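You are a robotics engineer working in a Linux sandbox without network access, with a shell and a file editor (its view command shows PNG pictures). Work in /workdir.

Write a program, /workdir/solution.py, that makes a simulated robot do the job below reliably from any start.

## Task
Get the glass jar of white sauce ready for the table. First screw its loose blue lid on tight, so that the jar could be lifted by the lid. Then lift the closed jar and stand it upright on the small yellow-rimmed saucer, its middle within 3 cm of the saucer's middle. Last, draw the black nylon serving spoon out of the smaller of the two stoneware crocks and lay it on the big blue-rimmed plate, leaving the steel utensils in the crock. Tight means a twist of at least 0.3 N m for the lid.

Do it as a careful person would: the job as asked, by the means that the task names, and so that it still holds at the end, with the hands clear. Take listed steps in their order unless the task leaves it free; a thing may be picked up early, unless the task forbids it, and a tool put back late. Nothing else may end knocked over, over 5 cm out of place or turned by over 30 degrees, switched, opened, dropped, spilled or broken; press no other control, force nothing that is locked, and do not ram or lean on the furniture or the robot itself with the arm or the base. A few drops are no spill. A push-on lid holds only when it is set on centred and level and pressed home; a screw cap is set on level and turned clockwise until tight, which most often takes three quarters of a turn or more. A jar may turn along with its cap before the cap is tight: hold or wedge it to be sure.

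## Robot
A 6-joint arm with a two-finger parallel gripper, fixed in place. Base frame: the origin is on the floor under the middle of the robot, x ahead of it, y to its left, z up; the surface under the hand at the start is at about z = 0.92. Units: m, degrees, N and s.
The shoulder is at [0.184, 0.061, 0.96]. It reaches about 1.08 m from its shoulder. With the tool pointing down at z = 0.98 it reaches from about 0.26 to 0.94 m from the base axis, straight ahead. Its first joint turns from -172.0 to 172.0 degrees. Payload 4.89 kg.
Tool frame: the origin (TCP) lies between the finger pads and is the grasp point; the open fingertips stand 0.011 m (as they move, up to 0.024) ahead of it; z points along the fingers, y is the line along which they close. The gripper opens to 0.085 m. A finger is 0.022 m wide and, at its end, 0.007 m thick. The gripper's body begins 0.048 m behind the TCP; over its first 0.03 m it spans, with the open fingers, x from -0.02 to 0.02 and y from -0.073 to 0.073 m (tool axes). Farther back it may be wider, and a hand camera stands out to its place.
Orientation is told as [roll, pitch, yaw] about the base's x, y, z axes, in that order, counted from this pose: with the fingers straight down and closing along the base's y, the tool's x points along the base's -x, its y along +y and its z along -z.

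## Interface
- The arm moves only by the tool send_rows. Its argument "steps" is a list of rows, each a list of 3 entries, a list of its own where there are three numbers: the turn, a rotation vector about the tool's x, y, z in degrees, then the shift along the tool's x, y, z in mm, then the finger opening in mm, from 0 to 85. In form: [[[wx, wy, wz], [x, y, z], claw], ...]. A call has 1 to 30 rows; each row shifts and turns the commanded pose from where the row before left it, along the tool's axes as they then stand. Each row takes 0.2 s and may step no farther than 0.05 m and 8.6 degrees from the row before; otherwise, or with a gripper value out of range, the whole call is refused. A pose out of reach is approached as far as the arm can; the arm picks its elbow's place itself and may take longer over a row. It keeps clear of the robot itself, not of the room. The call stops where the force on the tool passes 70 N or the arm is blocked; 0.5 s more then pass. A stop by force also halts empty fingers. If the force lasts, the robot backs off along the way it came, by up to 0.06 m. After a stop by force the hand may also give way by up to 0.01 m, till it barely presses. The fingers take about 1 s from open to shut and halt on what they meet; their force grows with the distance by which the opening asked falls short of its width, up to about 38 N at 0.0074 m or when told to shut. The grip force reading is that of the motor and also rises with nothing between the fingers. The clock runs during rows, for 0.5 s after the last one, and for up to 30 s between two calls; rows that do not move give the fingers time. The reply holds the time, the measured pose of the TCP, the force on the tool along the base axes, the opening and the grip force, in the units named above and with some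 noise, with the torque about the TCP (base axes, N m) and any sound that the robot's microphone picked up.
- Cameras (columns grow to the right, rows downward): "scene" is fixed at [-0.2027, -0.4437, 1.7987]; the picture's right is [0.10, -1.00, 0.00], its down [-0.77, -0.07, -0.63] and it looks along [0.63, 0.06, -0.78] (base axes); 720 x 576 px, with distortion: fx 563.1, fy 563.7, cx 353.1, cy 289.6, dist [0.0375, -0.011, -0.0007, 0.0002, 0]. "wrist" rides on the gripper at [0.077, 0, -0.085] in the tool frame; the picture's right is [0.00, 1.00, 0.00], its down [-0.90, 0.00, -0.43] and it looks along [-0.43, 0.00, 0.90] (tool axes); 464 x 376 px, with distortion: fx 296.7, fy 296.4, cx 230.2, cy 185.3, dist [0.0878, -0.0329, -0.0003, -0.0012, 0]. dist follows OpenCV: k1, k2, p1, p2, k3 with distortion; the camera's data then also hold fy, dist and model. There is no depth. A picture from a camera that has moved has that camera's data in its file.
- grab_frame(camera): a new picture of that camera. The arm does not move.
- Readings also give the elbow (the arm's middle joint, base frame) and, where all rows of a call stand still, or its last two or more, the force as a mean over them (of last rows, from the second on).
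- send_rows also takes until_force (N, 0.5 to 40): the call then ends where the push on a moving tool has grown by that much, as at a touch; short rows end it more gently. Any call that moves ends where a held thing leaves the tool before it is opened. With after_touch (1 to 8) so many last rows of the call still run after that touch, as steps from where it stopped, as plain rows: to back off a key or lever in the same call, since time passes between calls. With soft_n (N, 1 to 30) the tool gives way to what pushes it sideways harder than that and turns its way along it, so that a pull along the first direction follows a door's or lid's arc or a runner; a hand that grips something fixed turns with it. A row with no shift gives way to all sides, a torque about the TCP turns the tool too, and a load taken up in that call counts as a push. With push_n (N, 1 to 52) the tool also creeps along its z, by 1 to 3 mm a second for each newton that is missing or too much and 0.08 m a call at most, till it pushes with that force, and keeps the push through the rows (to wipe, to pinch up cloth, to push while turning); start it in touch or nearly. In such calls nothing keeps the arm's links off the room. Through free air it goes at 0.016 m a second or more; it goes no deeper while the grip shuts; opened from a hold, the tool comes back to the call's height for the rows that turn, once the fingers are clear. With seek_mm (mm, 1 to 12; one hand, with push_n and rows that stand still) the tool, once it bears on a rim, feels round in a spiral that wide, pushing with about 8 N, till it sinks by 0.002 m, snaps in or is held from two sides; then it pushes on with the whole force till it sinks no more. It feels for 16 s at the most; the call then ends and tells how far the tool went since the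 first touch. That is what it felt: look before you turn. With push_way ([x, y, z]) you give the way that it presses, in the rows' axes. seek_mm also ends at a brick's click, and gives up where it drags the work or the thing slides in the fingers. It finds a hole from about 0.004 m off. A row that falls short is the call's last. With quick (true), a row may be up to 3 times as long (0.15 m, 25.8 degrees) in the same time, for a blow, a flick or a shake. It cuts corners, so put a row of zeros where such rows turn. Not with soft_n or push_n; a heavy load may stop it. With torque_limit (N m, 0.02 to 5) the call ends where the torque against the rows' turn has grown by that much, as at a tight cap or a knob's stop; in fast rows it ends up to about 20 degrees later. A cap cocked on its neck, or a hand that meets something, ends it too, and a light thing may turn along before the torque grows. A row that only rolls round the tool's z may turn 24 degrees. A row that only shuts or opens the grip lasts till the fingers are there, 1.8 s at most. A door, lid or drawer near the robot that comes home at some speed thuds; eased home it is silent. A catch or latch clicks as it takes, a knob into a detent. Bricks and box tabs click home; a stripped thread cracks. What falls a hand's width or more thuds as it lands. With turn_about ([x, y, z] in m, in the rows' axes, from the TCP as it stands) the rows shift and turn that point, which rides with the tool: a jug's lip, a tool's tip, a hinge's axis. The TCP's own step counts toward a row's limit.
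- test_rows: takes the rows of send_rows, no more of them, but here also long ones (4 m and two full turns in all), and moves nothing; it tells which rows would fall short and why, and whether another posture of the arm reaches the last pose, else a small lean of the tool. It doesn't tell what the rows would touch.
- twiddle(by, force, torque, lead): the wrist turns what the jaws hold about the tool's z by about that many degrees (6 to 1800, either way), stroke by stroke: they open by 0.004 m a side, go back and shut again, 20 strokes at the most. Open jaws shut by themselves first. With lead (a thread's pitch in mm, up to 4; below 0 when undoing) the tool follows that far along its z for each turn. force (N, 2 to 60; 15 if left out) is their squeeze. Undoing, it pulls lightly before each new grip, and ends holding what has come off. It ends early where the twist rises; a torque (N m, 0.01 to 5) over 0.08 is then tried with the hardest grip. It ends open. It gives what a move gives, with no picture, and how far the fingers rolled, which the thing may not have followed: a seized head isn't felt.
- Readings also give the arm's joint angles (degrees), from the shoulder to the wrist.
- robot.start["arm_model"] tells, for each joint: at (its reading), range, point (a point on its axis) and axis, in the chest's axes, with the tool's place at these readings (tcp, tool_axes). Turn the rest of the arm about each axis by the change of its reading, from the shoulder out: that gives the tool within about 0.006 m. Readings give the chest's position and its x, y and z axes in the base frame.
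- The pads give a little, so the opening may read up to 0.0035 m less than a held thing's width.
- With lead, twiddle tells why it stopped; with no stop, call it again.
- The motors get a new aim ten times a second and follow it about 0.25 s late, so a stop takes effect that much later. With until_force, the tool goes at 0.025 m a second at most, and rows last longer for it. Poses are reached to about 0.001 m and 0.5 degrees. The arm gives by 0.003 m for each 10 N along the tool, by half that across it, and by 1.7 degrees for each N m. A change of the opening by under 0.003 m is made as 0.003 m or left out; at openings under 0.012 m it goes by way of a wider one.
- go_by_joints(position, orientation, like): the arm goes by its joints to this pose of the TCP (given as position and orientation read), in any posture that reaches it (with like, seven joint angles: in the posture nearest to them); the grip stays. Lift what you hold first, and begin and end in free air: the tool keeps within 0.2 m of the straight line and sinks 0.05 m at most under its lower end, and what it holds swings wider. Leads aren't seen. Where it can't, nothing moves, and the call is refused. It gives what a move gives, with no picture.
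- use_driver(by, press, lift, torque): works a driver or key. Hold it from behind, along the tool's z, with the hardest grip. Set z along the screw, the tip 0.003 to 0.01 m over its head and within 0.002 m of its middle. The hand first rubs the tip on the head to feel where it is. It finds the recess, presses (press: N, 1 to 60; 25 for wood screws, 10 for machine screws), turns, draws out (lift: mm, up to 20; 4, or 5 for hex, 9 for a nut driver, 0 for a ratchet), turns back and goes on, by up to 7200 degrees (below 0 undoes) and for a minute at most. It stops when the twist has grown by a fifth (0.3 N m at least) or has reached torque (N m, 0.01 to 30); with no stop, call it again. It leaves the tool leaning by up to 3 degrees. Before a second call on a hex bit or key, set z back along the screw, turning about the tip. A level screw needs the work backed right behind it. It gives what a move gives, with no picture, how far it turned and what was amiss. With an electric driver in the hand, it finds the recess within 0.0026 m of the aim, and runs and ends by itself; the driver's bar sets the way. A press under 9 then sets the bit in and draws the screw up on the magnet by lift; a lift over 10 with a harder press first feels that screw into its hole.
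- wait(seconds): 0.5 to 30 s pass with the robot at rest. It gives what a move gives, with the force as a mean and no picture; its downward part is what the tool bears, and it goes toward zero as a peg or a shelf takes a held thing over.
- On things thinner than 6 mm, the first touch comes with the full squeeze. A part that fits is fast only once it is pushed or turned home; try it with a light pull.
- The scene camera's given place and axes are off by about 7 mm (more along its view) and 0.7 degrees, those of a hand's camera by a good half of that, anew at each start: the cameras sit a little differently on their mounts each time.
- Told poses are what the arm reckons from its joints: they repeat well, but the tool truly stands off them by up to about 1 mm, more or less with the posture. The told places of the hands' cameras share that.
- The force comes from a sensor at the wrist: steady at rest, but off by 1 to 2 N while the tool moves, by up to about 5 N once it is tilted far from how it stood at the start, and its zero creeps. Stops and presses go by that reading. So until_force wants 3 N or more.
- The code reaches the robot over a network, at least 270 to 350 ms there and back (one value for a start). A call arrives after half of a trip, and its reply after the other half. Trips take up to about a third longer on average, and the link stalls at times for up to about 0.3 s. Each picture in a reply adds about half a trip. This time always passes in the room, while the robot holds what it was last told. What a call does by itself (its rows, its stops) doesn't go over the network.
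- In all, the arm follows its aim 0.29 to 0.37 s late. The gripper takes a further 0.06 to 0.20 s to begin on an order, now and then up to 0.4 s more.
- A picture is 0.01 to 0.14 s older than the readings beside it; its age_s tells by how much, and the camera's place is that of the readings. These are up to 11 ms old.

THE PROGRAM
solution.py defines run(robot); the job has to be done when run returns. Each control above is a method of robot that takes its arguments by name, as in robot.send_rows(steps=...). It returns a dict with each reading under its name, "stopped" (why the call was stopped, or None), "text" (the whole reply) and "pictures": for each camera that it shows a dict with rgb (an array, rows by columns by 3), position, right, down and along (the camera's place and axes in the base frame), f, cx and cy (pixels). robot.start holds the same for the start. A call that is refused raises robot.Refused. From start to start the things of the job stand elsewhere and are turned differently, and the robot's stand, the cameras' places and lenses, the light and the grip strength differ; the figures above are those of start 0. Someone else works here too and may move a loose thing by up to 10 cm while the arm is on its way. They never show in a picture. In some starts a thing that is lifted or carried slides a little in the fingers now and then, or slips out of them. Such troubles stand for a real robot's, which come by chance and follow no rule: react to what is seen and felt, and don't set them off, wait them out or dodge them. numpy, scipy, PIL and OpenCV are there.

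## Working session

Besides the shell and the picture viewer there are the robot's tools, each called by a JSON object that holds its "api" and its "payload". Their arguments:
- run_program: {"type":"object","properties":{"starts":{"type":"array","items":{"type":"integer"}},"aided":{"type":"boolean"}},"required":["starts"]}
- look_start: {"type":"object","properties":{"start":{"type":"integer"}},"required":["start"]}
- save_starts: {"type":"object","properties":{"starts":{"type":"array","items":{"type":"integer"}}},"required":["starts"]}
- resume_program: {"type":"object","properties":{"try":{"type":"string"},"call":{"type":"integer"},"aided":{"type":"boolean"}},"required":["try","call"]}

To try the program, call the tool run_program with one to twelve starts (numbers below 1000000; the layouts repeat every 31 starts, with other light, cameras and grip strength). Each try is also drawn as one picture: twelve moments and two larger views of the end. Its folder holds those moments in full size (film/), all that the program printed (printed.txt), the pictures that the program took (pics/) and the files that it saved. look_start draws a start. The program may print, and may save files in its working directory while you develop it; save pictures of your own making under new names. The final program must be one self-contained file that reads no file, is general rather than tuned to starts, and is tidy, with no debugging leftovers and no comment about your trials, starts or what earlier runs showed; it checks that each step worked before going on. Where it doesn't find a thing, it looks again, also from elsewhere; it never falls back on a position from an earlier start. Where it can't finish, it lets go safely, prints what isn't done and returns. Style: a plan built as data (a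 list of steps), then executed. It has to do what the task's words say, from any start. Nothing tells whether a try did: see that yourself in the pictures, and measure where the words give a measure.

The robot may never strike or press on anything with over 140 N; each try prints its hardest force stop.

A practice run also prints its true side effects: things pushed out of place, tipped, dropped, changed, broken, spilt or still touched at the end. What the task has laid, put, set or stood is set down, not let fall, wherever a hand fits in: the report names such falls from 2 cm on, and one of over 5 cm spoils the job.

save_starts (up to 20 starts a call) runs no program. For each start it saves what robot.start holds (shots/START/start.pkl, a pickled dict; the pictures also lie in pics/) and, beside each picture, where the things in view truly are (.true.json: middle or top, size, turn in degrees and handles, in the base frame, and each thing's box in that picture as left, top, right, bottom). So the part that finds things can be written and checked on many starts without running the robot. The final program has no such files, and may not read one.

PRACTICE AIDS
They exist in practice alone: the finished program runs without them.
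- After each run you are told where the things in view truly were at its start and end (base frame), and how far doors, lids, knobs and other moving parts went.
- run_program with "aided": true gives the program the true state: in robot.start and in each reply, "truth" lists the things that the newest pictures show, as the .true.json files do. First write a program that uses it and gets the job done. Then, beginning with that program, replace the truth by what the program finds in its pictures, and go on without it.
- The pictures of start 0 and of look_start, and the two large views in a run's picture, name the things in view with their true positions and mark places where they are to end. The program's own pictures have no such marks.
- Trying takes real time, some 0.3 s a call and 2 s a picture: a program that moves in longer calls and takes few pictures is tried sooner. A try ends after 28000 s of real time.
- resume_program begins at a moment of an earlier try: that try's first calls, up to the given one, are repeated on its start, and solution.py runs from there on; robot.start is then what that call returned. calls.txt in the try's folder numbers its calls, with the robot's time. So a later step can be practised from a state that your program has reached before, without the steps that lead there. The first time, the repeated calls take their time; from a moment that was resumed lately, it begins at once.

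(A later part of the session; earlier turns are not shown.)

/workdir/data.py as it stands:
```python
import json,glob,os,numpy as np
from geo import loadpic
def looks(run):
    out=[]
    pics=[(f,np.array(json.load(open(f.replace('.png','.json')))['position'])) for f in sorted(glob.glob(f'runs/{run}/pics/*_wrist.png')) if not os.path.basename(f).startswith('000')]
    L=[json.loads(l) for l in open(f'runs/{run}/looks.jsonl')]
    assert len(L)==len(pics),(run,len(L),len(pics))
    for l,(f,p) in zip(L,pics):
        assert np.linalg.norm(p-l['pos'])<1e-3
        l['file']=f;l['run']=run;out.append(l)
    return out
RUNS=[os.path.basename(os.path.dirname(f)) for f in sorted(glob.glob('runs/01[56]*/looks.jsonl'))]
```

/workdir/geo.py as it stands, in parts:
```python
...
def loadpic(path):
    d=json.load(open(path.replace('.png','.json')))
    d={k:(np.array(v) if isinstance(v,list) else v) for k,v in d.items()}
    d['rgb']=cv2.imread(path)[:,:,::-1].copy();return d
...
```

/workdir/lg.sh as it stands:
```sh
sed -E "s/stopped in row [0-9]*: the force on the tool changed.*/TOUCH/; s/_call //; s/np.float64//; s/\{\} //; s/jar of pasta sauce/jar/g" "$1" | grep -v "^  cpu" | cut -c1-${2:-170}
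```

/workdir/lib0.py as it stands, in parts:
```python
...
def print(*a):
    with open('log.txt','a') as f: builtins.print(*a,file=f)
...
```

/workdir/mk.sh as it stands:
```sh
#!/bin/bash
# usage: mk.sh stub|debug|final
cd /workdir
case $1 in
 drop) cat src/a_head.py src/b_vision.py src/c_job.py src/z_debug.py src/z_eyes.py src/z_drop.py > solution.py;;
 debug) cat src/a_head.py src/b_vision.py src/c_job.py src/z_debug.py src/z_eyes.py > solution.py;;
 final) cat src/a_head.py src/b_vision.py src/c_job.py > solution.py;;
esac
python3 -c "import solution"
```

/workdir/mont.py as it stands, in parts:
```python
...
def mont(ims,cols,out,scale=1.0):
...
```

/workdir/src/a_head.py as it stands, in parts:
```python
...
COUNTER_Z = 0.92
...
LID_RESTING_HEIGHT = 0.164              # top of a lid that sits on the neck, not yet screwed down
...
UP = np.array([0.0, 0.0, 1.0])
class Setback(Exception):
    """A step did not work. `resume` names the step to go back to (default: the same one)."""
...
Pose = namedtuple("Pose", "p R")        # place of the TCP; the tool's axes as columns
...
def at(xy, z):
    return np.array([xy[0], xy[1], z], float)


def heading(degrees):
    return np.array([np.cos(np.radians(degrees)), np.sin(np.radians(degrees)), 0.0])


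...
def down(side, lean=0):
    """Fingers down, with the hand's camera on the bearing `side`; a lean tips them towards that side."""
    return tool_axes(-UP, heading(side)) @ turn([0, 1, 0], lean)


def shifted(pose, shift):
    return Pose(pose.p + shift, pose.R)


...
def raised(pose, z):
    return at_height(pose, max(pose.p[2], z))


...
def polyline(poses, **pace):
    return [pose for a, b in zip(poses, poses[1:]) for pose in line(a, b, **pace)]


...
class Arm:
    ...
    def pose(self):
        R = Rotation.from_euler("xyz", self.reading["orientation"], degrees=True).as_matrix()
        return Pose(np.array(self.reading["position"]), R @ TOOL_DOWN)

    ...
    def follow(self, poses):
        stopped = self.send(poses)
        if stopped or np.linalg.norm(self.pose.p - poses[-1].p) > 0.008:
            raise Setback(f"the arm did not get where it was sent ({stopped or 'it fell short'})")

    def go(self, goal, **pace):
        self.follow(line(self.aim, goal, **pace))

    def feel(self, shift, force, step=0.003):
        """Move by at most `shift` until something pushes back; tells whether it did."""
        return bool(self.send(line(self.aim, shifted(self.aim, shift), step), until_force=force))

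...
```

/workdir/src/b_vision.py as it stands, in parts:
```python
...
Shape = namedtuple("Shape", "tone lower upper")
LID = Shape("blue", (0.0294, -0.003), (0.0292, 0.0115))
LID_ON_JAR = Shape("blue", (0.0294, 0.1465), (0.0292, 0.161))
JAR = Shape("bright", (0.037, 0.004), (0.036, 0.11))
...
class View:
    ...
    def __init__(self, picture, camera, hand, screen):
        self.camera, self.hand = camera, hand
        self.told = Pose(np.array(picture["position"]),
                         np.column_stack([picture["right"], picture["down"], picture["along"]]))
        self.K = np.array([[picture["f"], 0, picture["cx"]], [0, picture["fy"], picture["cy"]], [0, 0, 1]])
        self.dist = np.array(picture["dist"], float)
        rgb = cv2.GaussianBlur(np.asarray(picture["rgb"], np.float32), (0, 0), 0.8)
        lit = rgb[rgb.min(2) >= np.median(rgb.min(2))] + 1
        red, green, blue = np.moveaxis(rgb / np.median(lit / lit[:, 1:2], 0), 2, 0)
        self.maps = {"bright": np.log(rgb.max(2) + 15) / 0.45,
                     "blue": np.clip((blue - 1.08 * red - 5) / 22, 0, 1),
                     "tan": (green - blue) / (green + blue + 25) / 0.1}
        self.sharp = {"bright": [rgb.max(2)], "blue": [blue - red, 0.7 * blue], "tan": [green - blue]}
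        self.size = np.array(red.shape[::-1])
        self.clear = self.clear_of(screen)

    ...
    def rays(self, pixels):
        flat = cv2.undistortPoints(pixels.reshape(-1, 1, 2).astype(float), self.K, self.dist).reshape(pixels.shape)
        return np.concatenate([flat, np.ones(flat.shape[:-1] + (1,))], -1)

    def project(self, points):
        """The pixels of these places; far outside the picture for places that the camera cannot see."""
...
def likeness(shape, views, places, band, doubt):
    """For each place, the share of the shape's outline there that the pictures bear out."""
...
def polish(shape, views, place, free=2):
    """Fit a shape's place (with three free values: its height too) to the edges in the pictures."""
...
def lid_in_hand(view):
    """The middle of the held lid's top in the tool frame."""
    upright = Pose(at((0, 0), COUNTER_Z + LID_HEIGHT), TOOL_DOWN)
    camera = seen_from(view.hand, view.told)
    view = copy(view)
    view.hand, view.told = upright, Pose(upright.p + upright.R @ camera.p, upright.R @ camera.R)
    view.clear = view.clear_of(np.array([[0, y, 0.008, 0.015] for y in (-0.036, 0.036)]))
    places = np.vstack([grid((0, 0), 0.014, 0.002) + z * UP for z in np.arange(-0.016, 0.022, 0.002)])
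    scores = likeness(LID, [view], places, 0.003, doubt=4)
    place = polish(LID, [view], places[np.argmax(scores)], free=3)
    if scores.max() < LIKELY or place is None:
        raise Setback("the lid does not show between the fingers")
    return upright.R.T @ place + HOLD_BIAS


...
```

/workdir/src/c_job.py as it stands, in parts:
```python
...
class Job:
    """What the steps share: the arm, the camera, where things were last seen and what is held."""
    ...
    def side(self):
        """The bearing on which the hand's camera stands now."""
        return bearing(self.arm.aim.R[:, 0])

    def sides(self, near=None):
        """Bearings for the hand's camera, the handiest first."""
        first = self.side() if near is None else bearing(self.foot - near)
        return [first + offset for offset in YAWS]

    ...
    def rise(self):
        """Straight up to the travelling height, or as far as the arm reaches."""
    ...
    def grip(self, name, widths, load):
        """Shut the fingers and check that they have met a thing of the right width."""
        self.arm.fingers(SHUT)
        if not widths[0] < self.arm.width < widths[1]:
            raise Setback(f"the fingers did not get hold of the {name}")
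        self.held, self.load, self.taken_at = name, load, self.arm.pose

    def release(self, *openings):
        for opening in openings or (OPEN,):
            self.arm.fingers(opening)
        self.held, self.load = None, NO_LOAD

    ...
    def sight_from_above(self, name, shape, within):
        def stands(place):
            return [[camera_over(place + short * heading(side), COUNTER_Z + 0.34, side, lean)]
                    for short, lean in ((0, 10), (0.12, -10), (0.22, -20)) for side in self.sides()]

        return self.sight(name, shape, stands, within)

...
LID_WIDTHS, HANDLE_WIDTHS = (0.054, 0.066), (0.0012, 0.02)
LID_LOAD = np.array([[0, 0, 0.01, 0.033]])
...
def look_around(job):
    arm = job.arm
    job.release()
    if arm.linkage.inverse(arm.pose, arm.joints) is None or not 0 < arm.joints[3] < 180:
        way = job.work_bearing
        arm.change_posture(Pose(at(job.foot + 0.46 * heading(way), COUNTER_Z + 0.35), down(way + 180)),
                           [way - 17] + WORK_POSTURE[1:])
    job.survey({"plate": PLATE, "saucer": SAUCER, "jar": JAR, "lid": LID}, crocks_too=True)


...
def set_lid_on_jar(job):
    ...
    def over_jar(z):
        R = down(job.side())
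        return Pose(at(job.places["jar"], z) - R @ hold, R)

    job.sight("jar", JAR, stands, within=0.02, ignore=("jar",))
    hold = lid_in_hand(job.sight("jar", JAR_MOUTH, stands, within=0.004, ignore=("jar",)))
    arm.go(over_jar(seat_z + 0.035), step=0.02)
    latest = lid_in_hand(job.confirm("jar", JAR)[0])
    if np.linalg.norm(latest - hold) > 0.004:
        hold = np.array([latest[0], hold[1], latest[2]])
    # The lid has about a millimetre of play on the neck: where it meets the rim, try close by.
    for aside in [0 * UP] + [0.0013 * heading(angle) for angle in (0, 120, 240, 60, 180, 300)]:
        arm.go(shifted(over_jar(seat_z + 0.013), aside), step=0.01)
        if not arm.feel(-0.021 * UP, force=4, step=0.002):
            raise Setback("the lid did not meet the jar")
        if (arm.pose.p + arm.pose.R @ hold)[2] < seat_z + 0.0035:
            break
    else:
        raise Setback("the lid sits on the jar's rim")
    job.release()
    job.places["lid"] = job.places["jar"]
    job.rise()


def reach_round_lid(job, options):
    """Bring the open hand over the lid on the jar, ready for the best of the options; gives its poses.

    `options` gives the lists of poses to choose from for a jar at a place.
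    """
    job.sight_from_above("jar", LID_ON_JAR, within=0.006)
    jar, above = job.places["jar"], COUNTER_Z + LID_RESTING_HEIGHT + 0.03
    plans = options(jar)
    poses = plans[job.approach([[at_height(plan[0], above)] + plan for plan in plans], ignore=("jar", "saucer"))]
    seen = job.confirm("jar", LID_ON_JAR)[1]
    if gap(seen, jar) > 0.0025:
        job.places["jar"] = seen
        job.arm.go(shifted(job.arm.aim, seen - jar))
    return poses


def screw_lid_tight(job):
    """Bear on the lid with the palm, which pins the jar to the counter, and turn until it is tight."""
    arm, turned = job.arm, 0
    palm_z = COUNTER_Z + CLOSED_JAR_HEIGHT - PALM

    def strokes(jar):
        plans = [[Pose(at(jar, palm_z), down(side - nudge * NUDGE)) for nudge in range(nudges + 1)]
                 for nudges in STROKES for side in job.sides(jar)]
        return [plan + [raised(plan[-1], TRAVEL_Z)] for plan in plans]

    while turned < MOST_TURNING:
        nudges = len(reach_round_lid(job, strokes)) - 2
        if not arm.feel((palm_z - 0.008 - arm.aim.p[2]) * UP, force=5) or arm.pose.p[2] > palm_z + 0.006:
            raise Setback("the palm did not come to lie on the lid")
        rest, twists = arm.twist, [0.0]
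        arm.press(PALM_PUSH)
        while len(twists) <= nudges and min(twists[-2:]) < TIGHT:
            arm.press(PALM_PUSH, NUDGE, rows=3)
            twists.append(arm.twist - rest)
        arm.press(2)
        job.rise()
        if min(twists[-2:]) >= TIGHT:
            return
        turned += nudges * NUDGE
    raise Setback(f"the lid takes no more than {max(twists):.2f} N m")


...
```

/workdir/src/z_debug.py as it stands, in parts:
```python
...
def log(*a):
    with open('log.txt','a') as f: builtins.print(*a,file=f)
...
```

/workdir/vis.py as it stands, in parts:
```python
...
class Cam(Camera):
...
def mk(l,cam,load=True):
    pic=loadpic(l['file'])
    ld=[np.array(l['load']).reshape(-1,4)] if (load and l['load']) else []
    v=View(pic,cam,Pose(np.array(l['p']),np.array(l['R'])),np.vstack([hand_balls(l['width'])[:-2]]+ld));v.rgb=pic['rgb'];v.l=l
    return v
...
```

View /tmp/m.png

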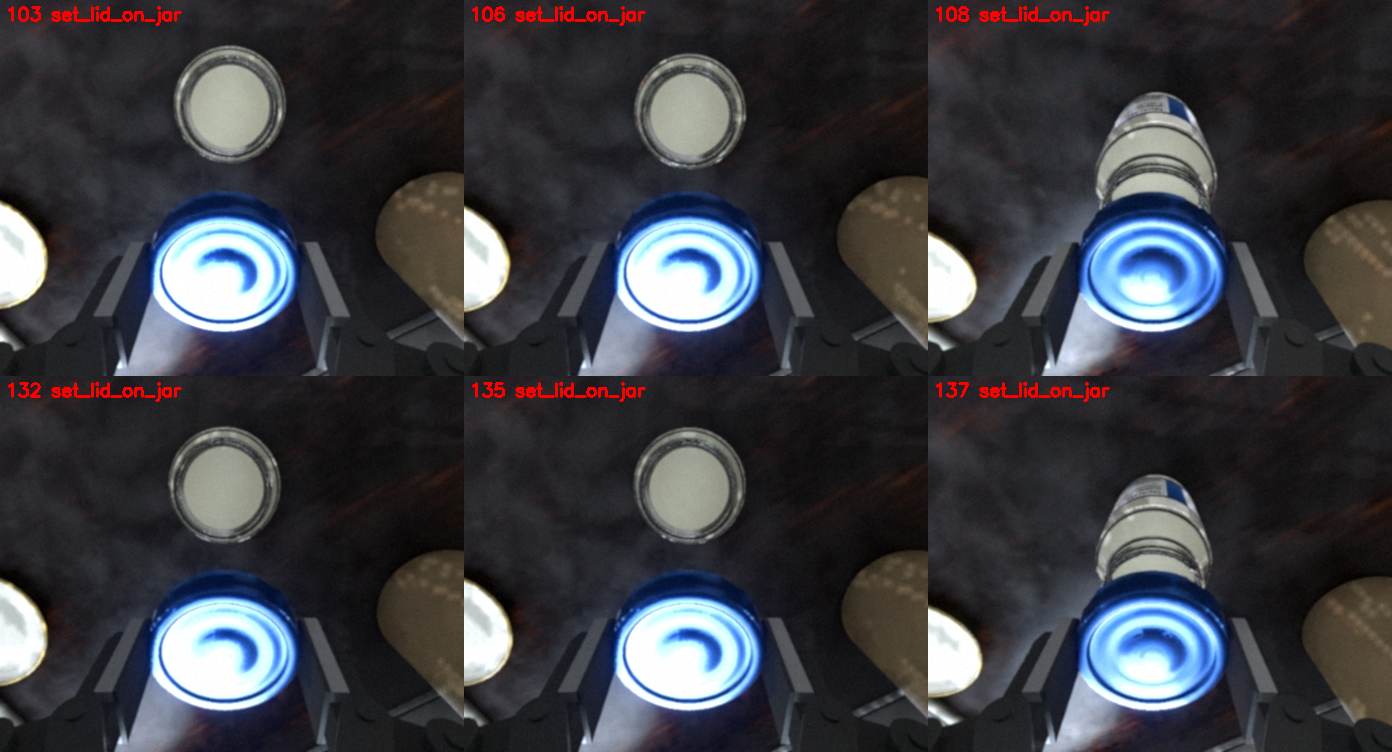

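```bash
cd /workdir && cat > t22.py <<'E'
from vis import *
import glob,os
for d in sorted(glob.glob('runs/0*')):
    try: L=looks(os.path.basename(d))
    except Exception as e: continue
    o=[]
    for l in L:
        if 'set_lid_on_jar' in l['stack'] and 'lid' in l['seen'] and l['load']:
            t=l['truth']['lid'];R=np.array(l['R']);h=1000*(R.T@(np.array(t['centre'])-l['p'])-[0,0,0.007])
            lean=np.degrees(np.arccos(-R[2,2]))
            o.append((h[0],h[1],h[2],t['tilt']-lean))
    o=np.array(o)
    if len(o) and (np.abs(o-[0,0,7.5,0])>[1.6,1.6,1.6,2.1]).any(): print(d[5:],[list(map(float,r)) for r in o.round(1)])
    elif len(o): print(d[5:8]+d[14:],end=' ')
E
python3 t22.py;  ./lg.sh runs/027_start31/log.txt 150 | awk '/STEP pick up the lid/,/STEP screw/' | grep -v "approach option" | head -24
```

```text
0133 014_start2 [[0.1, -1.5, 6.0, -0.3], [0.1, -1.3, 6.1, -0.2], [-1.1, -0.8, 5.7, -0.2]]
0143 0144 0151 015_start19 [[-0.7, -0.3, 3.8, -0.0], [0.1, -0.3, 4.1, -0.0], [0.5, 0.7, 3.4, -0.2]]
0153 0160 01610 016_start11 [[1.6, -0.4, 5.9, -0.2], [1.6, -0.2, 5.9, -0.2], [1.0, -0.4, 6.0, -0.1]]
016_start12 [[-0.4, -0.1, -0.1, 0.2], [-0.4, 0.0, -0.1, 0.2], [-0.3, 0.3, 0.5, -0.3]]
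016_start13 [[1.1, 0.3, 6.7, 160.1], [1.1, 0.4, 6.8, 160.1], [0.6, 0.2, 7.3, 179.8], [0.7, 0.5, 7.3, 159.9], [0.5, 0.3, 7.5, 160.0], [0.2, 0.3, 7.0, 179.7], [0.3, 0.1, 7.0, 160.1], [0.1, 0.0, 7.0, 160.2], [0.0, -0.1, 7.7, 179.9], [0.7, 0.1, 6.1, 160.1], [0.4, 0.0, 7.1, 160.1], [0.5, -0.2, 7.6, 179.8]]
016_start2 [[0.0, -1.4, 5.5, -0.2], [0.1, -1.3, 5.7, -0.1], [-0.1, -1.2, 5.7, -0.4]]
0164 016_start5 [[0.2, -0.0, 7.1, -0.2], [0.3, 0.0, 7.0, -0.2], [-0.2, 0.9, 1.2, 0.7]]
016_start6 [[0.1, 0.0, 4.4, 0.1], [0.1, 0.1, 4.5, 0.2], [0.4, 0.2, 5.3, -0.1]]
0167 016_start8 [[-1.7, -0.4, 7.0, -0.0], [-1.9, -0.5, 7.0, 0.1], [-0.7, -0.3, 6.3, -0.3]]
016_start9 [[-0.0, -0.3, 6.7, -0.0], [-0.1, -0.2, 6.7, -0.0], [-0.6, -0.2, 5.8, -0.2]]
021_start0 [[1.0, 0.2, 6.5, -0.1], [2.4, 0.2, 6.6, -0.1], [2.0, 0.0, 6.8, -0.1]]
021_start1 [[-0.4, -0.5, 5.2, 0.0], [-0.5, -0.7, 5.5, 0.0], [-0.5, -0.1, 6.2, -0.1]]
0215 02231 02233 022_start34 [[1.8, -0.5, 6.6, 0.0], [1.8, -0.3, 6.7, 0.0], [1.3, 0.4, 6.3, -0.1]]
022_start35 [[0.6, 0.7, 6.0, 0.1], [1.0, 0.9, 6.3, 0.1], [1.0, 0.6, 6.5, 0.1], [0.7, 0.6, 5.6, -0.1], [1.4, 0.6, 6.0, -4.3], [0.9, 0.7, 5.8, -4.3], [0.8, 0.7, 5.4, 4.0]]
022_start36 [[0.2, 0.3, 5.5, -0.2], [-0.3, -0.5, 5.8, -0.2], [0.1, -0.2, 6.1, -0.1]]
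022_start37 [[-1.8, 0.1, 5.5, 0.1], [-0.9, -0.8, 5.7, 0.1], [-0.7, -0.5, 5.7, -0.2]]
022_start38 [[2.4, -0.3, 6.7, 0.1], [2.4, -0.9, 6.8, 0.1], [2.4, -0.8, 6.7, -0.1]]
02239 022_start40 [[0.6, -0.3, 6.1, 0.0], [1.0, -0.2, 5.5, -0.0], [0.6, -0.7, 5.6, -0.2]]
02241 022_start42 [[0.1, 0.3, 5.7, -0.0], [0.8, -0.0, 5.7, 0.1], [0.2, 0.4, 6.2, -0.2]]
023_start32 [[1.9, 0.1, 2.3, 0.0], [1.7, -0.1, 2.1, -0.0], [2.0, 0.1, 2.4, 0.0]]
027_start31 [[0.1, -0.3, 6.7, -0.3], [0.5, 0.2, 7.3, 0.1], [0.1, 0.5, 0.2, 0.8]]
02732 02735 02740 027_start64 [[0.1, -0.0, 7.6, -0.0], [0.3, -0.6, 7.3, 0.1], [0.3, -0.0, 7.0, 0.0], [0.4, -0.1, 6.1, 1.0], [0.0, -0.1, 6.1, 1.0], [-0.4, -0.6, 5.2, 0.8]]
02765 02766 027_start67 [[2.1, 0.5, 7.6, -0.0], [1.0, 0.4, 7.8, -0.0], [1.9, 0.5, 6.8, -0.2]]
02768 02769 027_start70 [[1.9, -0.1, 7.9, -0.2], [1.6, 0.9, 7.9, -0.2], [1.7, 0.2, 7.2, -0.1]]
02771 STEP pick up the lid
    1 t 79.0 p [0.1848, -0.4523, 0.9782] F [0.5, 0.0, 0.1] Tz -0.01 w 0.076 0.1 j7 -16.6
    9 t 82.0 p [0.1849, -0.4521, 0.9807] F [0.4, 0.4, 1.2] Tz 0.02 w 0.076 0.0 j7 -16.6
  look ['sight', 'pick_up_lid', 'g']
      locate LID 0.81 [ 0.1855 -0.4525] err [ 0.5 -0.5]
    1 t 83.6 p [0.1855, -0.4515, 0.9698] F [0.5, -0.1, 0.9] Tz 0.01 w 0.076 0.0 j7 -16.5
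    {'until_force': 5} 10 t 86.5 p [0.1855, -0.4524, 0.941] F [0.1, 0.5, 0.9] Tz 0.0 w 0.076 0.1 j7 -16.5
    1 t 88.5 p [0.1855, -0.4524, 0.9412] F [0.2, 0.2, 1.0] Tz 0.0 w 0.06 26.9 j7 -16.5
    13 t 92.0 p [0.1858, -0.4523, 1.1308] F [0.7, 0.0, 0.1] Tz -0.01 w 0.06 27.5 j7 -16.5
STEP set the lid on the jar
    18 t 97.6 p [0.4172, -0.6175, 1.1525] F [0.4, 0.0, 0.7] Tz 0.01 w 0.0596 26.2 j7 41.2
     moved lid [0.185, -0.452, 0.927] [0.418, -0.615, 1.139] 92.0 10
  look ['sight', 'set_lid_on_jar', 'g']
      locate JAR 0.78 [ 0.4498 -0.5644] err [-2.2 -0.4]
    7 t 101.0 p [0.4068, -0.608, 1.153] F [0.4, -0.3, 0.6] Tz 0.01 w 0.0596 25.9 j7 60.0
     moved lid [0.418, -0.615, 1.139] [0.409, -0.606, 1.139] 72.0 10
  look ['sight', 'set_lid_on_jar', 'g']
      locate JAR_MOUTH 0.75 [ 0.4526 -0.5646] err [ 0.6 -0.6]
      hold 0.85 [-0.   1.1  7.3] err [-0.5  0.9 -0. ]
    4 t 103.3 p [0.4526, -0.5637, 1.1262] F [0.0, -0.3, 0.6] Tz -0.01 w 0.0596 25.7 j7 68.3
     moved lid [0.409, -0.606, 1.139] [0.453, -0.564, 1.119] 71.0 1
  look ['confirm', 'set_lid_on_jar', 'g']
      locate JAR 0.81 [ 0.453  -0.5622] err [1.  1.8]
      hold 0.85 [-0.2  0.6  0.9] err [-0.3  0.1  0.7]
```

```bash
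cd /workdir && cat > t23.py <<'E'
from vis import *
import vis,glob,os,pickle
items=[]
for d in sorted(glob.glob('runs/0*')):
    try: L=looks(os.path.basename(d))
    except Exception as e: continue
    if d[5:8]<'021': continue
    for l in L:
        if 'set_lid_on_jar' in l['stack'] and 'lid' in l['seen'] and l['load'] and l['truth']['lid']['tilt']<30: items.append(l)
def ev(mod):
    E=[]
    for l in items:
        c=Cam();c.mount=np.array(l['mount']);v=mk(l,c);mod(v)
        t=l['truth']['lid'];h=np.array(l['R']).T@(np.array(t['centre'])-l['p'])-[0,0,0.007]
        try: E.append(1000*(lid_in_hand(v)-h))
        except Setback: E.append([99,99,99])
    E=np.array(E);print('median',np.median(E,0).round(2),'sd',E.std(0).round(2),'bad',[(items[k]['run'][:3]+items[k]['run'][9:],E[k].round(1).tolist()) for k in np.flatnonzero((np.abs(E-np.median(E,0))>[1.3,1.5,2.2]).any(1))])
    return E
def glossy(lo,hi):
    def mod(v):
        b=cv2.GaussianBlur(np.float32(v.rgb[:,:,2]),(0,0),0.8)
        v.maps['blue']=np.maximum(v.maps['blue'],np.clip((b-lo)/(hi-lo),0,1))
    return mod
if __name__=='__main__':
    print(len(items));print([int(np.percentile(loadpic(l['file'])['rgb'][200:340,150:310,2],99.5)) for l in items[::3]])
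    ev(lambda v:0);ev(glossy(215,240));ev(glossy(170,230))
E
time python3 t23.py
```

```text
89
[236, 229, 255, 255, 255, 255, 242, 252, 233, 255, 255, 243, 255, 254, 255, 255, 217, 255, 203, 236, 231, 255, 255, 255, 255, 228, 255, 248, 244, 229]
median [-0.44 -0.53  0.06] sd [1.18 0.87 1.75] bad [('0210', [-1.8, 0.2, -0.3]), ('02231', [-0.3, 1.1, -0.2]), ('02233', [-1.0, 1.0, -0.2]), ('02233', [-2.2, 1.5, -0.2]), ('02235', [0.4, -0.8, -2.3]), ('02235', [1.0, -1.0, -2.4]), ('02238', [-1.9, 0.6, 0.0]), ('02238', [-2.0, 0.6, -0.1]), ('02238', [-2.0, 0.4, 0.7]), ('02240', [-0.1, 1.2, 0.3]), ('02240', [-0.5, 1.3, 1.4]), ('02240', [-0.5, 1.7, 1.4]), ('02332', [-3.1, -1.1, 4.5]), ('02332', [-2.8, -1.0, 4.6]), ('02332', [-3.4, -1.4, 4.7]), ('02731', [-0.4, 1.2, 0.8]), ('02732', [0.9, -0.6, -0.5]), ('02732', [1.0, -1.0, 0.1]), ('02735', [-1.8, -1.1, 0.4]), ('02735', [-1.8, -1.0, 0.2]), ('02740', [-0.0, 1.4, 0.5]), ('02740', [-0.5, 1.5, 0.5]), ('02740', [-0.3, 1.7, 0.9]), ('02764', [-3.1, -1.5, 6.2]), ('02764', [1.2, -0.5, -3.1]), ('02764', [-4.1, -1.1, 6.5]), ('02764', [-4.1, -0.8, 6.6]), ('02764', [-4.0, -0.6, 7.7]), ('02768', [-1.9, 0.0, -0.1]), ('02771', [1.3, -1.2, -0.3]), ('02771', [0.9, -1.4, 1.0])]
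median [-0.39 -0.5   0.04] sd [0.99 0.86 1.28] bad [('0210', [-1.8, 0.2, -0.3]), ('02231', [-0.3, 1.1, -0.2]), ('02233', [-2.2, 1.5, -0.2]), ('02235', [0.4, -0.8, -2.3]), ('02235', [1.0, -1.0, -2.4]), ('02238', [-1.9, 0.6, 0.0]), ('02238', [-2.0, 0.6, -0.1]), ('02238', [-2.0, 0.4, 0.7]), ('02240', [-0.1, 1.2, 0.3]), ('02240', [-0.5, 1.3, 1.4]), ('02240', [-0.5, 1.7, 1.4]), ('02332', [-3.1, -1.1, 4.5]), ('02332', [-2.8, -1.0, 4.6]), ('02332', [-3.4, -1.4, 4.7]), ('02731', [-0.3, 1.3, 0.7]), ('02732', [0.9, -0.6, -0.5]), ('02732', [1.0, -1.0, 0.1]), ('02735', [-1.8, -1.1, 0.4]), ('02735', [-1.8, -1.0, 0.2]), ('02740', [-0.0, 1.4, 0.5]), ('02740', [-0.5, 1.5, 0.5]), ('02740', [-0.3, 1.7, 0.9]), ('02764', [1.3, -0.5, -3.1]), ('02764', [1.0, -0.6, -4.0]), ('02764', [0.9, -0.4, -3.7]), ('02768', [-1.9, 0.0, -0.1]), ('02771', [1.3, -1.2, -0.3])]
median [-0.36 -0.47  0.01] sd [1.33 0.88 1.5 ] bad [('0210', [-1.8, 0.1, -0.3]), ('02231', [-0.3, 1.2, -0.2]), ('02233', [-2.2, 1.5, -0.2]), ('02234', [7.9, -2.0, -6.6]), ('02235', [0.4, -0.8, -2.3]), ('02235', [1.0, -1.0, -2.4]), ('02238', [-1.9, 0.6, 0.0]), ('02238', [-2.0, 0.6, -0.1]), ('02238', [-2.0, 0.4, 0.7]), ('02240', [-0.1, 1.2, 0.3]), ('02240', [-0.5, 1.3, 1.4]), ('02240', [-0.5, 1.7, 1.4]), ('02332', [-3.1, -1.1, 4.5]), ('02332', [-2.8, -1.0, 4.6]), ('02332', [-3.4, -1.4, 4.7]), ('02731', [-0.3, 1.3, 0.7]), ('02732', [0.9, -0.6, -0.5]), ('02732', [1.0, -1.0, 0.1]), ('02735', [-1.8, -1.1, 0.4]), ('02735', [-1.8, -1.0, 0.2]), ('02740', [-0.0, 1.4, 0.5]), ('02740', [-0.5, 1.5, 0.5]), ('02740', [-0.3, 1.7, 0.9]), ('02764', [1.5, -1.0, -3.7]), ('02764', [1.3, -0.5, -3.1]), ('02764', [1.0, -0.6, -4.0]), ('02764', [0.9, -0.4, -3.7]), ('02768', [-1.9, 0.0, -0.1]), ('02771', [1.3, -1.2, -0.3])]
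real	0m22.588s
user	0m21.668s
sys	0m1.020s
```

```bash
cd /workdir && cat > t24.py <<'E'
from t23 import *
ims=[]
sel=[[l for l in items if l['run']==r][k] for r,k in (('023_start32',1),('027_start64',1),('027_start64',4),('022_start35',4),('027_start40',1),('027_start31',2))]
for l in sel:
    c=Cam();c.mount=np.array(l['mount']);v=mk(l,c);glossy(215,240)(v)
    rec=[];_e=vis.edges
    def e(*a):
        r=_e(*a);rec.append(r);return r
    vis.edges=e;h=lid_in_hand(v);vis.edges=_e
    im=cv2.resize(v.rgb[170:350,130:330,::-1],None,fx=2.3,fy=2.3,interpolation=cv2.INTER_CUBIC);im=np.uint8(255*(im/255)**0.7).copy()
    f=rec[-1];px=f.view.project(f.view.pose().p+0.1*f.rays@f.view.pose().R.T)
    for q in (px-[130,170]+0.5)*2.3: cv2.circle(im,(int(q[0]),int(q[1])),1,(0,0,255),-1)
    t=l['truth']['lid'];ht=np.array(l['R']).T@(np.array(t['centre'])-l['p'])-[0,0,0.007]
    for z in (0.0025,0.017):
        ring=np.array([ht+[0,0,z]+0.0293*heading(a) for a in range(0,360,6)])@np.array(l['R']).T+l['p']
        for q in (v.project(ring)-[130,170]+0.5)*2.3: cv2.circle(im,(int(q[0]),int(q[1])),1,(0,255,0),-1)
    cv2.putText(im,l['run']+str((1000*(h-ht)).round(1)),(5,20),0,0.55,(0,255,255),1);ims.append(im)
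mont(ims,3,'/tmp/m.png')
E
python3 t24.py
```

```text
(no output)
```

View /tmp/m.png

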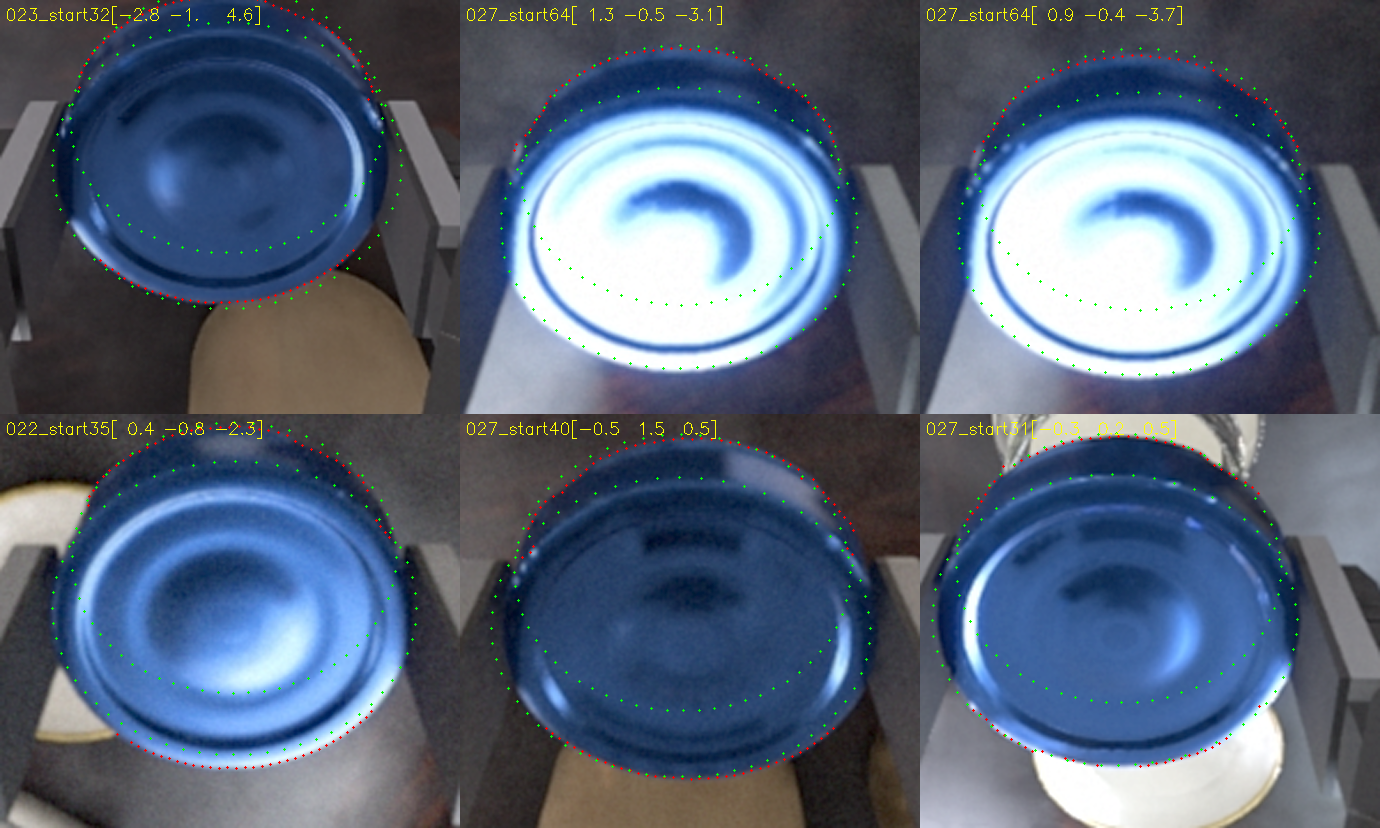

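```bash
cd /workdir && cat > ed.py <<'E'
def sub(f,a,b):
    s=open(f).read();assert s.count(a)==1,(f,a,s.count(a));open(f,'w').write(s.replace(a,b))
def between(f,a,b,new):
    s=open(f).read();i=s.index(a);j=s.index(b,i);open(f,'w').write(s[:i]+new+s[j:])
V,J,H='src/b_vision.py','src/c_job.py','src/a_head.py'
E
python3 - <<'E'
from ed import *
sub(V,'''        self.sharp = {"bright": [rgb.max(2)], "blue": [blue - red, 0.7 * blue], "tan": [green - blue]}
''','''        self.maps["glossy"] = np.maximum(self.maps["blue"], np.clip((rgb[..., 2] - 215) / 25, 0, 1))
        self.sharp = {"bright": [rgb.max(2)], "blue": [blue - red, 0.7 * blue], "tan": [green - blue]}
        self.sharp["glossy"] = self.sharp["blue"]
''')
sub(V,'''LID_ON_JAR = Shape(''','''HELD_LID = LID._replace(tone="glossy")          # so close to the camera, glare may turn much of it white
LID_ON_JAR = Shape(''')
sub(V,"scores = likeness(LID, [view], places, 0.003, doubt=4)\n    place = polish(LID,","scores = likeness(HELD_LID, [view], places, 0.003, doubt=4)\n    place = polish(HELD_LID,")
between(J,"    # The lid has about a millimetre of play","    job.release()\n    job.places[\"lid\"] = job.places[\"jar\"]",'''    # The lid has about a millimetre of play on the neck: where it meets the rim, try close by.
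    tops = []
    for aside in [0 * UP] + [0.0013 * heading(angle) for angle in (0, 120, 240, 60, 180, 300)] + [0 * UP]:
        above = shifted(over_jar(seat_z + 0.013), aside)
        arm.follow(polyline([arm.aim, raised(arm.aim, above.p[2]), above], step=0.01))
        if not arm.feel(-0.021 * UP, force=4, step=0.002):
            raise Setback("the lid did not meet the jar")
        tops.append((arm.pose.p + arm.pose.R @ hold)[2])
        if tops[-1] < max(seat_z + 0.003, max(tops) - 0.005):
            break
    else:
        raise Setback("the lid sits on the jar's rim")
''')
sub(J,'''    job.sight_from_above("jar", LID_ON_JAR, within=0.006)
    jar, above''','''    try:
        job.sight_from_above("jar", LID_ON_JAR, within=0.006)
    except Setback:
        job.sight_from_above("jar", JAR, within=0.02)
        raise Setback("the lid is not on the jar", resume=have_lid_top_up) from None
    jar, above''')
sub(J,'''def screw_lid_tight(job):''','''def take_lid_off(job):
    grasp_z = COUNTER_Z + LID_RESTING_HEIGHT + 0.007
    reach_round_lid(job, lambda jar: [[Pose(at(jar, grasp_z), down(side))] for side in job.sides(jar)])
    job.arm.feel((grasp_z - job.arm.aim.p[2]) * UP, force=5)
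    job.grip("lid", LID_WIDTHS, LID_LOAD)


def screw_lid_tight(job):''')
sub(J,'''        if not arm.feel((palm_z - 0.008 - arm.aim.p[2]) * UP, force=5) or arm.pose.p[2] > palm_z + 0.006:
            raise Setback("the palm did not come to lie on the lid")
''','''        if not arm.feel((palm_z - 0.008 - arm.aim.p[2]) * UP, force=5) or arm.pose.p[2] > palm_z + 0.02:
            raise Setback("the palm did not come to lie on the lid")
        if arm.pose.p[2] > palm_z + 0.006:
            job.rise()
            take_lid_off(job)
            raise Setback("the lid sits askew", resume=set_lid_on_jar)
''')
E
cat > src/z_askew.py <<'E'

# ---- development only: set the lid down off centre the first time, and stop after screwing
_rng=np.random.default_rng()
_first=[True]
_rel=Job.release
def _rel2(job,*a):
    if _first[0] and job.held=='lid' and 'set_lid_on_jar' in [f.function for f in _inspect.stack()]:
        _first[0]=False;arm=job.arm;d=_rng.uniform(0.003,0.012);w=_rng.uniform(0,360)
        arm.go(shifted(arm.aim,0.014*UP));arm.go(shifted(arm.aim,d*heading(w)));arm.feel(-0.02*UP,force=4,step=0.002);log('FORCED ASKEW',d,w-job.side())
    _rel(job,*a)
Job.release=_rel2
PLAN=PLAN[:7]
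E
sed -i 's/^ debug)/ askew) cat src\/a_head.py src\/b_vision.py src\/c_job.py src\/z_debug.py src\/z_eyes.py src\/z_askew.py > solution.py;;\n debug)/' mk.sh && ./mk.sh askew && grep -h "until_force': 5" runs/027*/log.txt | grep -E "p \[[^]]*, 1\.03[0-9]*\]" | sed -E 's/.*, (1\.03[0-9]*)\].*/\1/' | tr '\n' ' '
```

```text
1.0366 1.0353 1.0355 1.0343 1.0332 1.0334 1.0361 1.0355 1.0363 1.034 1.0368 1.0348 1.036 1.0347 1.0366 1.0345 1.0365 1.0343 1.037 1.0367 1.0369 1.0346 1.0364 1.0345 1.0369 1.0358 1.0367 1.0349 
```

{"api": "run_program", "payload": {"starts": [64,72,73,74,75,76], "aided": true}}

```text
start 64: the program ran to its end; ended at 384 s after 324 calls; force stops 0; side effects: pasta sauce jar/cap is still touched; picture: runs/028_start64/film.png
truly, at the start (base frame, m): jar of pasta sauce middle [0.401, -0.542, 0.999], turned -15.0 degrees; saucer middle [0.162, -0.757, 0.93], turned 136.0 degrees; serving spoon middle [0.649, -0.661, 1.077], turned -130.0 degrees; dinner plate middle [0.508, -0.233, 0.932], turned -21.0 degrees; lid middle [0.156, -0.48, 0.927], turned 135.0 degrees
truly, at the end (base frame, m): jar of pasta sauce middle [0.397, -0.542, 1.037], turned -43.0 degrees; saucer middle [0.162, -0.757, 0.93], turned 136.0 degrees; serving spoon middle [0.649, -0.661, 1.077], turned -130.0 degrees; dinner plate middle [0.508, -0.233, 0.932], turned -21.0 degrees; lid middle [0.396, -0.543, 1.112], turned -106.0 degrees; slotted turner middle [0.635, -0.611, 1.073], turned 117.0 degrees; small stoneware crock middle [0.659, -0.631, 1.016], turned 135.0 degrees; serving spoon middle [0.683, -0.62, 1.064], turned -1.0 degrees; slotted turner middle [0.779, -0.547, 1.092], turned -149.0 degrees; big stoneware crock middle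 [0.805, -0.515, 1.023], turned 135.0 degrees; spatula middle [0.82, -0.484, 1.07], turned 29.0 degrees
truly, parts that move: sink-side top drawer slides from 0 (shut) to 420 (open) mm: 0 at the start, 0 to 0 on the way, 0 at the end; blind cord pull turns from -1 (shut) to 40 (open) degrees: 0 at the start, 0 to 0 on the way, 0 at the end; hot tap turns from 0 (shut) to 80 (open) degrees: 0 at the start, 0 to 0 on the way, 0 at the end; tap spout turns from -45 (shut) to 45 (open) degrees: 0 at the start, 0 to 0 on the way, 0 at the end
screw the lid tight: the lid is not on the jar
have the lid lie top up: the lid is not where it was
Done: the closed jar stands on the saucer and the black spoon lies on the plate.

start 72: the program ran to its end; ended at 257 s after 188 calls; force stops 0; side effects: none; picture: runs/028_start72/film.png
truly, at the start (base frame, m): jar of pasta sauce middle [0.444, -0.573, 0.999], turned -122.0 degrees; saucer middle [0.236, -0.703, 0.929], turned 17.0 degrees; serving spoon middle [0.72, -0.661, 1.077], turned -130.0 degrees; dinner plate middle [0.529, -0.371, 0.932], turned 39.0 degrees; lid middle [0.285, -0.469, 0.927], turned 135.0 degrees; slotted turner middle [0.706, -0.611, 1.073], turned 117.0 degrees
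truly, at the end (base frame, m): jar of pasta sauce middle [0.443, -0.571, 0.999], turned -122.0 degrees; saucer middle [0.236, -0.703, 0.929], turned 17.0 degrees; serving spoon middle [0.72, -0.661, 1.077], turned -130.0 degrees; dinner plate middle [0.529, -0.371, 0.932], turned 39.0 degrees; slotted turner middle [0.706, -0.611, 1.073], turned 117.0 degrees; serving spoon middle [0.753, -0.62, 1.064], turned -1.0 degrees; slotted turner middle [0.85, -0.547, 1.092], turned -149.0 degrees; spatula middle [0.891, -0.484, 1.07], turned 29.0 degrees; small stoneware crock middle [0.73, -0.631, 1.016], turned 135.0 degrees; lid middle [0.735, -0.495, 0.927], turned 144.0 degrees; big stoneware crock middle [0.875, -0.515, 1.023], turned 135.0 degrees; poppy mug middle [0.755, -0.662, 1.473], turned -135.0 degrees
truly, parts that move: sink-side top drawer slides from 0 (shut) to 420 (open) mm: 0 at the start, 0 to 0 on the way, 0 at the end
screw the lid tight: the lid is not on the jar
have the lid lie top up: the lid is not where it was
have the lid lie top up: there is no clear way for the arm
have the lid lie top up: there is no clear way for the arm
have the lid lie top up: there is no clear way for the arm
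Not done: have the lid lie top up; pick up the lid; set the lid on the jar; screw the lid tight; lift the jar.

start 73: the program ran to its end; ended at 442 s after 476 calls; force stops 0; side effects: pasta sauce jar/cap on the floor; picture: runs/028_start73/film.png
truly, at the start (base frame, m): jar of pasta sauce middle [0.487, -0.45, 0.999], turned 6.0 degrees; saucer middle [0.366, -0.717, 0.929], turned 9.0 degrees; serving spoon middle [0.685, -0.626, 1.077], turned -130.0 degrees; dinner plate middle [0.573, -0.185, 0.932], turned -39.0 degrees
truly, at the end (base frame, m): jar of pasta sauce middle [0.487, -0.451, 0.999], turned 6.0 degrees; saucer middle [0.366, -0.717, 0.929], turned 9.0 degrees; serving spoon middle [0.685, -0.626, 1.077], turned -130.0 degrees; dinner plate middle [0.573, -0.185, 0.932], turned -39.0 degrees
truly, parts that move: blind cord pull turns from -1 (shut) to 40 (open) degrees: 0 at the start, 0 to 0 on the way, 0 at the end
screw the lid tight: the lid is not on the jar
have the lid lie top up: the lid is not where it was
have the lid lie top up: could not find the lid
have the lid lie top up: could not find the lid
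have the lid lie top up: could not find the lid
Not done: have the lid lie top up; pick up the lid; set the lid on the jar; screw the lid tight; lift the jar.

start 74: the program ran to its end; ended at 265 s after 176 calls; force stops 0; side effects: pasta sauce jar/cap is still touched; picture: runs/028_start74/film.png
truly, at the start (base frame, m): jar of pasta sauce middle [0.293, -0.381, 0.999], turned -48.0 degrees; saucer middle [0.185, -0.697, 0.929], turned -56.0 degrees; serving spoon middle [0.649, -0.661, 1.077], turned -130.0 degrees; dinner plate middle [0.537, -0.257, 0.932], turned -87.0 degrees; lid middle [0.243, -0.498, 0.927], turned 135.0 degrees; slotted turner middle [0.635, -0.611, 1.073], turned 117.0 degrees; serving spoon middle [0.683, -0.62, 1.064], turned -1.0 degrees
truly, at the end (base frame, m): jar of pasta sauce middle [0.298, -0.379, 1.037], turned -65.0 degrees; saucer middle [0.185, -0.697, 0.929], turned -56.0 degrees; serving spoon middle [0.649, -0.661, 1.077], turned -130.0 degrees; dinner plate middle [0.537, -0.257, 0.932], turned -87.0 degrees; lid middle [0.298, -0.379, 1.112], turned -156.0 degrees; slotted turner middle [0.635, -0.611, 1.073], turned 117.0 degrees
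screw the lid tight: the jar has been moved
screw the lid tight: the lid sits askew
Done: the closed jar stands on the saucer and the black spoon lies on the plate.

start 75: the program ran to its end; ended at 286 s after 259 calls; force stops 0; side effects: none; picture: runs/028_start75/film.png
truly, at the start (base frame, m): jar of pasta sauce middle [0.462, -0.537, 0.999], turned 6.0 degrees; saucer middle [0.313, -0.619, 0.929], turned -43.0 degrees; serving spoon middle [0.685, -0.626, 1.077], turned -130.0 degrees; dinner plate middle [0.631, -0.255, 0.932], turned 44.0 degrees
truly, at the end (base frame, m): jar of pasta sauce middle [0.463, -0.537, 0.999], turned 6.0 degrees; saucer middle [0.313, -0.619, 0.929], turned -43.0 degrees; serving spoon middle [0.685, -0.626, 1.077], turned -130.0 degrees; dinner plate middle [0.631, -0.255, 0.932], turned 44.0 degrees; slotted turner middle [0.671, -0.576, 1.073], turned 117.0 degrees; serving spoon middle [0.718, -0.585, 1.064], turned -1.0 degrees; small stoneware crock middle [0.694, -0.595, 1.016], turned 135.0 degrees; slotted turner middle [0.814, -0.512, 1.092], turned -149.0 degrees; lid middle [0.594, -0.489, 0.927], turned 107.0 degrees; spatula middle [0.855, -0.449, 1.07], turned 29.0 degrees; big stoneware crock middle [0.84, -0.479, 1.023], turned 135.0 degrees; poppy mug middle [0.719, -0.626, 1.473], turned -135.0 degrees; poppy mug middle [0.824, -0.52, 1.473], turned -133.0 degrees
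truly, parts that move: blind cord pull turns from -1 (shut) to 40 (open) degrees: 0 at the start, 0 to 0 on the way, 0 at the end
pick up the lid: the held thing slipped out of the fingers
screw the lid tight: the lid is not on the jar
have the lid lie top up: the lid is not where it was
have the lid lie top up: there is no clear way for the arm
have the lid lie top up: there is no clear way for the arm
have the lid lie top up: there is no clear way for the arm
Not done: have the lid lie top up; pick up the lid; set the lid on the jar; screw the lid tight; lift the jar.

start 76: the program ran to its end; ended at 495 s after 603 calls; force stops 0; side effects: none; picture: runs/028_start76/film.png
truly, at the start (base frame, m): jar of pasta sauce middle [0.383, -0.59, 0.999], turned 59.0 degrees; saucer middle [0.056, -0.633, 0.929], turned 130.0 degrees; serving spoon middle [0.649, -0.661, 1.077], turned -130.0 degrees; dinner plate middle [0.524, -0.284, 0.932], turned 13.0 degrees
truly, at the end (base frame, m): jar of pasta sauce middle [0.383, -0.591, 0.999], turned 59.0 degrees; saucer middle [0.056, -0.633, 0.929], turned 130.0 degrees; serving spoon middle [0.649, -0.661, 1.077], turned -130.0 degrees; dinner plate middle [0.524, -0.284, 0.932], turned 13.0 degrees
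truly, parts that move: blind cord pull turns from -1 (shut) to 40 (open) degrees: 0 at the start, 0 to 0 on the way, 0 at the end; hot tap turns from 0 (shut) to 80 (open) degrees: 0 at the start, 0 to 0 on the way, 0 at the end
screw the lid tight: the lid is not on the jar
have the lid lie top up: the lid is not where it was
have the lid lie top up: could not find the lid
have the lid lie top up: could not find the lid
have the lid lie top up: could not find the lid
Not done: have the lid lie top up; pick up the lid; set the lid on the jar; screw the lid tight; lift the jar.
```

```bash
cd /workdir && for s in 64 72 73 74 75 76; do echo == $s; ./lg.sh runs/028_start$s/log.txt 130 | grep -E "hold|ASKEW|'until_force': 4|moved lid" | head -12 | grep -vE "moved lid.*1\.1[0-9]*\] [-0-9.]* [0-9]*$" | cut -c1-110; done
```

```text
== 64
      hold 0.65 [ 0.7 -0.6  4.1] err [ 0.1 -0.6 -1.9]
      hold 0.78 [-0.5 -0.5  7.7] err [-0.9 -0.7  0.7]
    {'until_force': 4} 11 t 112.2 p [0.4011, -0.5429, 1.098] F [-0.1, 0.1, -0.1] Tz -0.01 w 0.0604 38.7 j7 8.7
    {'until_force': 4} 11 t 115.3 p [0.4022, -0.5435, 1.0987] F [-0.5, 0.1, 0.5] Tz 0.0 w 0.0604 38.7 j7 8.8 T
    {'until_force': 4} 11 t 118.9 p [0.4017, -0.542, 1.0909] F [1.0, 0.7, 0.4] Tz 0.01 w 0.0604 38.9 j7 8.7 TO
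    {'until_force': 4} 11 t 123.5 p [0.3961, -0.5353, 1.0986] F [-0.4, -0.4, 0.2] Tz 0.0 w 0.0604 39.0 j7 8.5 
FORCED ASKEW 0.009128735461050572 20.292820146959343
     moved lid [0.401, -0.543, 1.11] [0.324, -0.378, 0.927] -170.0 0
== 72
      hold 0.80 [0.2 1.1 6.3] err [-1.5  1.1  0. ]
      hold 0.83 [-0.4  1.2  7. ] err [-1.2  1.1  1. ]
    {'until_force': 4} 11 t 102.0 p [0.4439, -0.5733, 1.0912] F [0.0, 1.3, -0.4] Tz 0.0 w 0.0603 42.1 j7 16.9 
    {'until_force': 4} 11 t 106.9 p [0.454, -0.5713, 1.0989] F [-0.2, 0.0, 0.1] Tz 0.01 w 0.0603 42.0 j7 17.7 
FORCED ASKEW 0.01031554770874772 -81.54216921381979
     moved lid [0.444, -0.573, 1.113] [0.735, -0.495, 0.927] 144.0 0
== 73
      hold 0.85 [-0.4  0.8  7.7] err [ 0.4  1.6 -0.4]
      hold 0.85 [-1.1  0.8  8. ] err [0.  1.  0.7]
    {'until_force': 4} 11 t 98.4 p [0.4874, -0.4495, 1.092] F [-0.3, -0.4, 0.5] Tz 0.01 w 0.0599 29.5 j7 4.1 T
    {'until_force': 4} 11 t 103.0 p [0.4802, -0.442, 1.0995] F [0.4, 0.2, 0.8] Tz 0.02 w 0.0599 29.3 j7 3.8 TO
FORCED ASKEW 0.010292136841304936 20.68283431352812
== 74
      hold 0.80 [ 0.2 -0.   7. ] err [ 0.5  0.1 -0.3]
      hold 0.84 [0.3 0.7 3.6] err [-0.1  1.  -0.2]
    {'until_force': 4} 11 t 97.1 p [0.2934, -0.3808, 1.0883] F [0.1, 1.4, 0.3] Tz 0.0 w 0.0595 43.2 j7 -6.3 TO
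    {'until_force': 4} 11 t 101.5 p [0.2866, -0.3784, 1.097] F [0.7, 0.2, 1.0] Tz -0.01 w 0.0595 43.4 j7 -7.1 
FORCED ASKEW 0.008062299595995453 49.331291826878555
     moved lid [0.293, -0.381, 1.116] [0.286, -0.377, 1.081] 136.0 21
     moved lid [0.286, -0.377, 1.081] [0.284, -0.374, 1.08] 135.0 23
== 75
      hold 0.78 [0.2 1.3 6.4] err [-0.2  1.3  0.1]
      hold 0.80 [-0.2  1.   7. ] err [-0.9  1.   0.1]
    {'until_force': 4} 11 t 135.7 p [0.4618, -0.5376, 1.0911] F [2.2, 0.8, 0.8] Tz 0.0 w 0.0609 39.8 j7 36.0 T
    {'until_force': 4} 11 t 140.2 p [0.4719, -0.5369, 1.0989] F [0.7, 0.1, 0.6] Tz -0.01 w 0.0609 39.5 j7 36.8
FORCED ASKEW 0.010320029886738757 -75.06380706408848
     moved lid [0.462, -0.537, 1.113] [0.594, -0.489, 0.927] 107.0 180
== 76
      hold 0.73 [2.6 0.  1.7] err [ 3.1 -0.3 -4.6]
      hold 0.79 [1.  0.1 5.7] err [ 0.7  0.3 -0.1]
    {'until_force': 4} 11 t 103.2 p [0.3815, -0.5908, 1.0979] F [0.2, -0.6, 0.7] Tz 0.01 w 0.0599 29.6 j7 11.2
    {'until_force': 4} 11 t 106.5 p [0.3834, -0.5906, 1.0981] F [0.2, -0.3, 1.1] Tz 0.01 w 0.0599 28.9 j7 11.3
    {'until_force': 4} 11 t 109.7 p [0.3816, -0.5894, 1.0977] F [0.2, -0.2, 0.6] Tz 0.01 w 0.0599 29.6 j7 11.2
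    {'until_force': 4} 11 t 113.1 p [0.3817, -0.5915, 1.098] F [0.3, -0.4, 0.9] Tz 0.0 w 0.0599 29.2 j7 11.2 T
    {'until_force': 4} 11 t 116.5 p [0.3827, -0.5893, 1.0978] F [0.2, -0.5, 0.4] Tz 0.01 w 0.0599 29.9 j7 11.4
    {'until_force': 4} 11 t 119.8 p [0.3808, -0.5906, 1.0981] F [0.5, -0.8, 0.8] Tz 0.0 w 0.0599 29.8 j7 11.2 
    {'until_force': 4} 11 t 123.7 p [0.3825, -0.5919, 1.0904] F [0.3, -0.7, 0.7] Tz -0.01 w 0.0599 29.8 j7 11.
```

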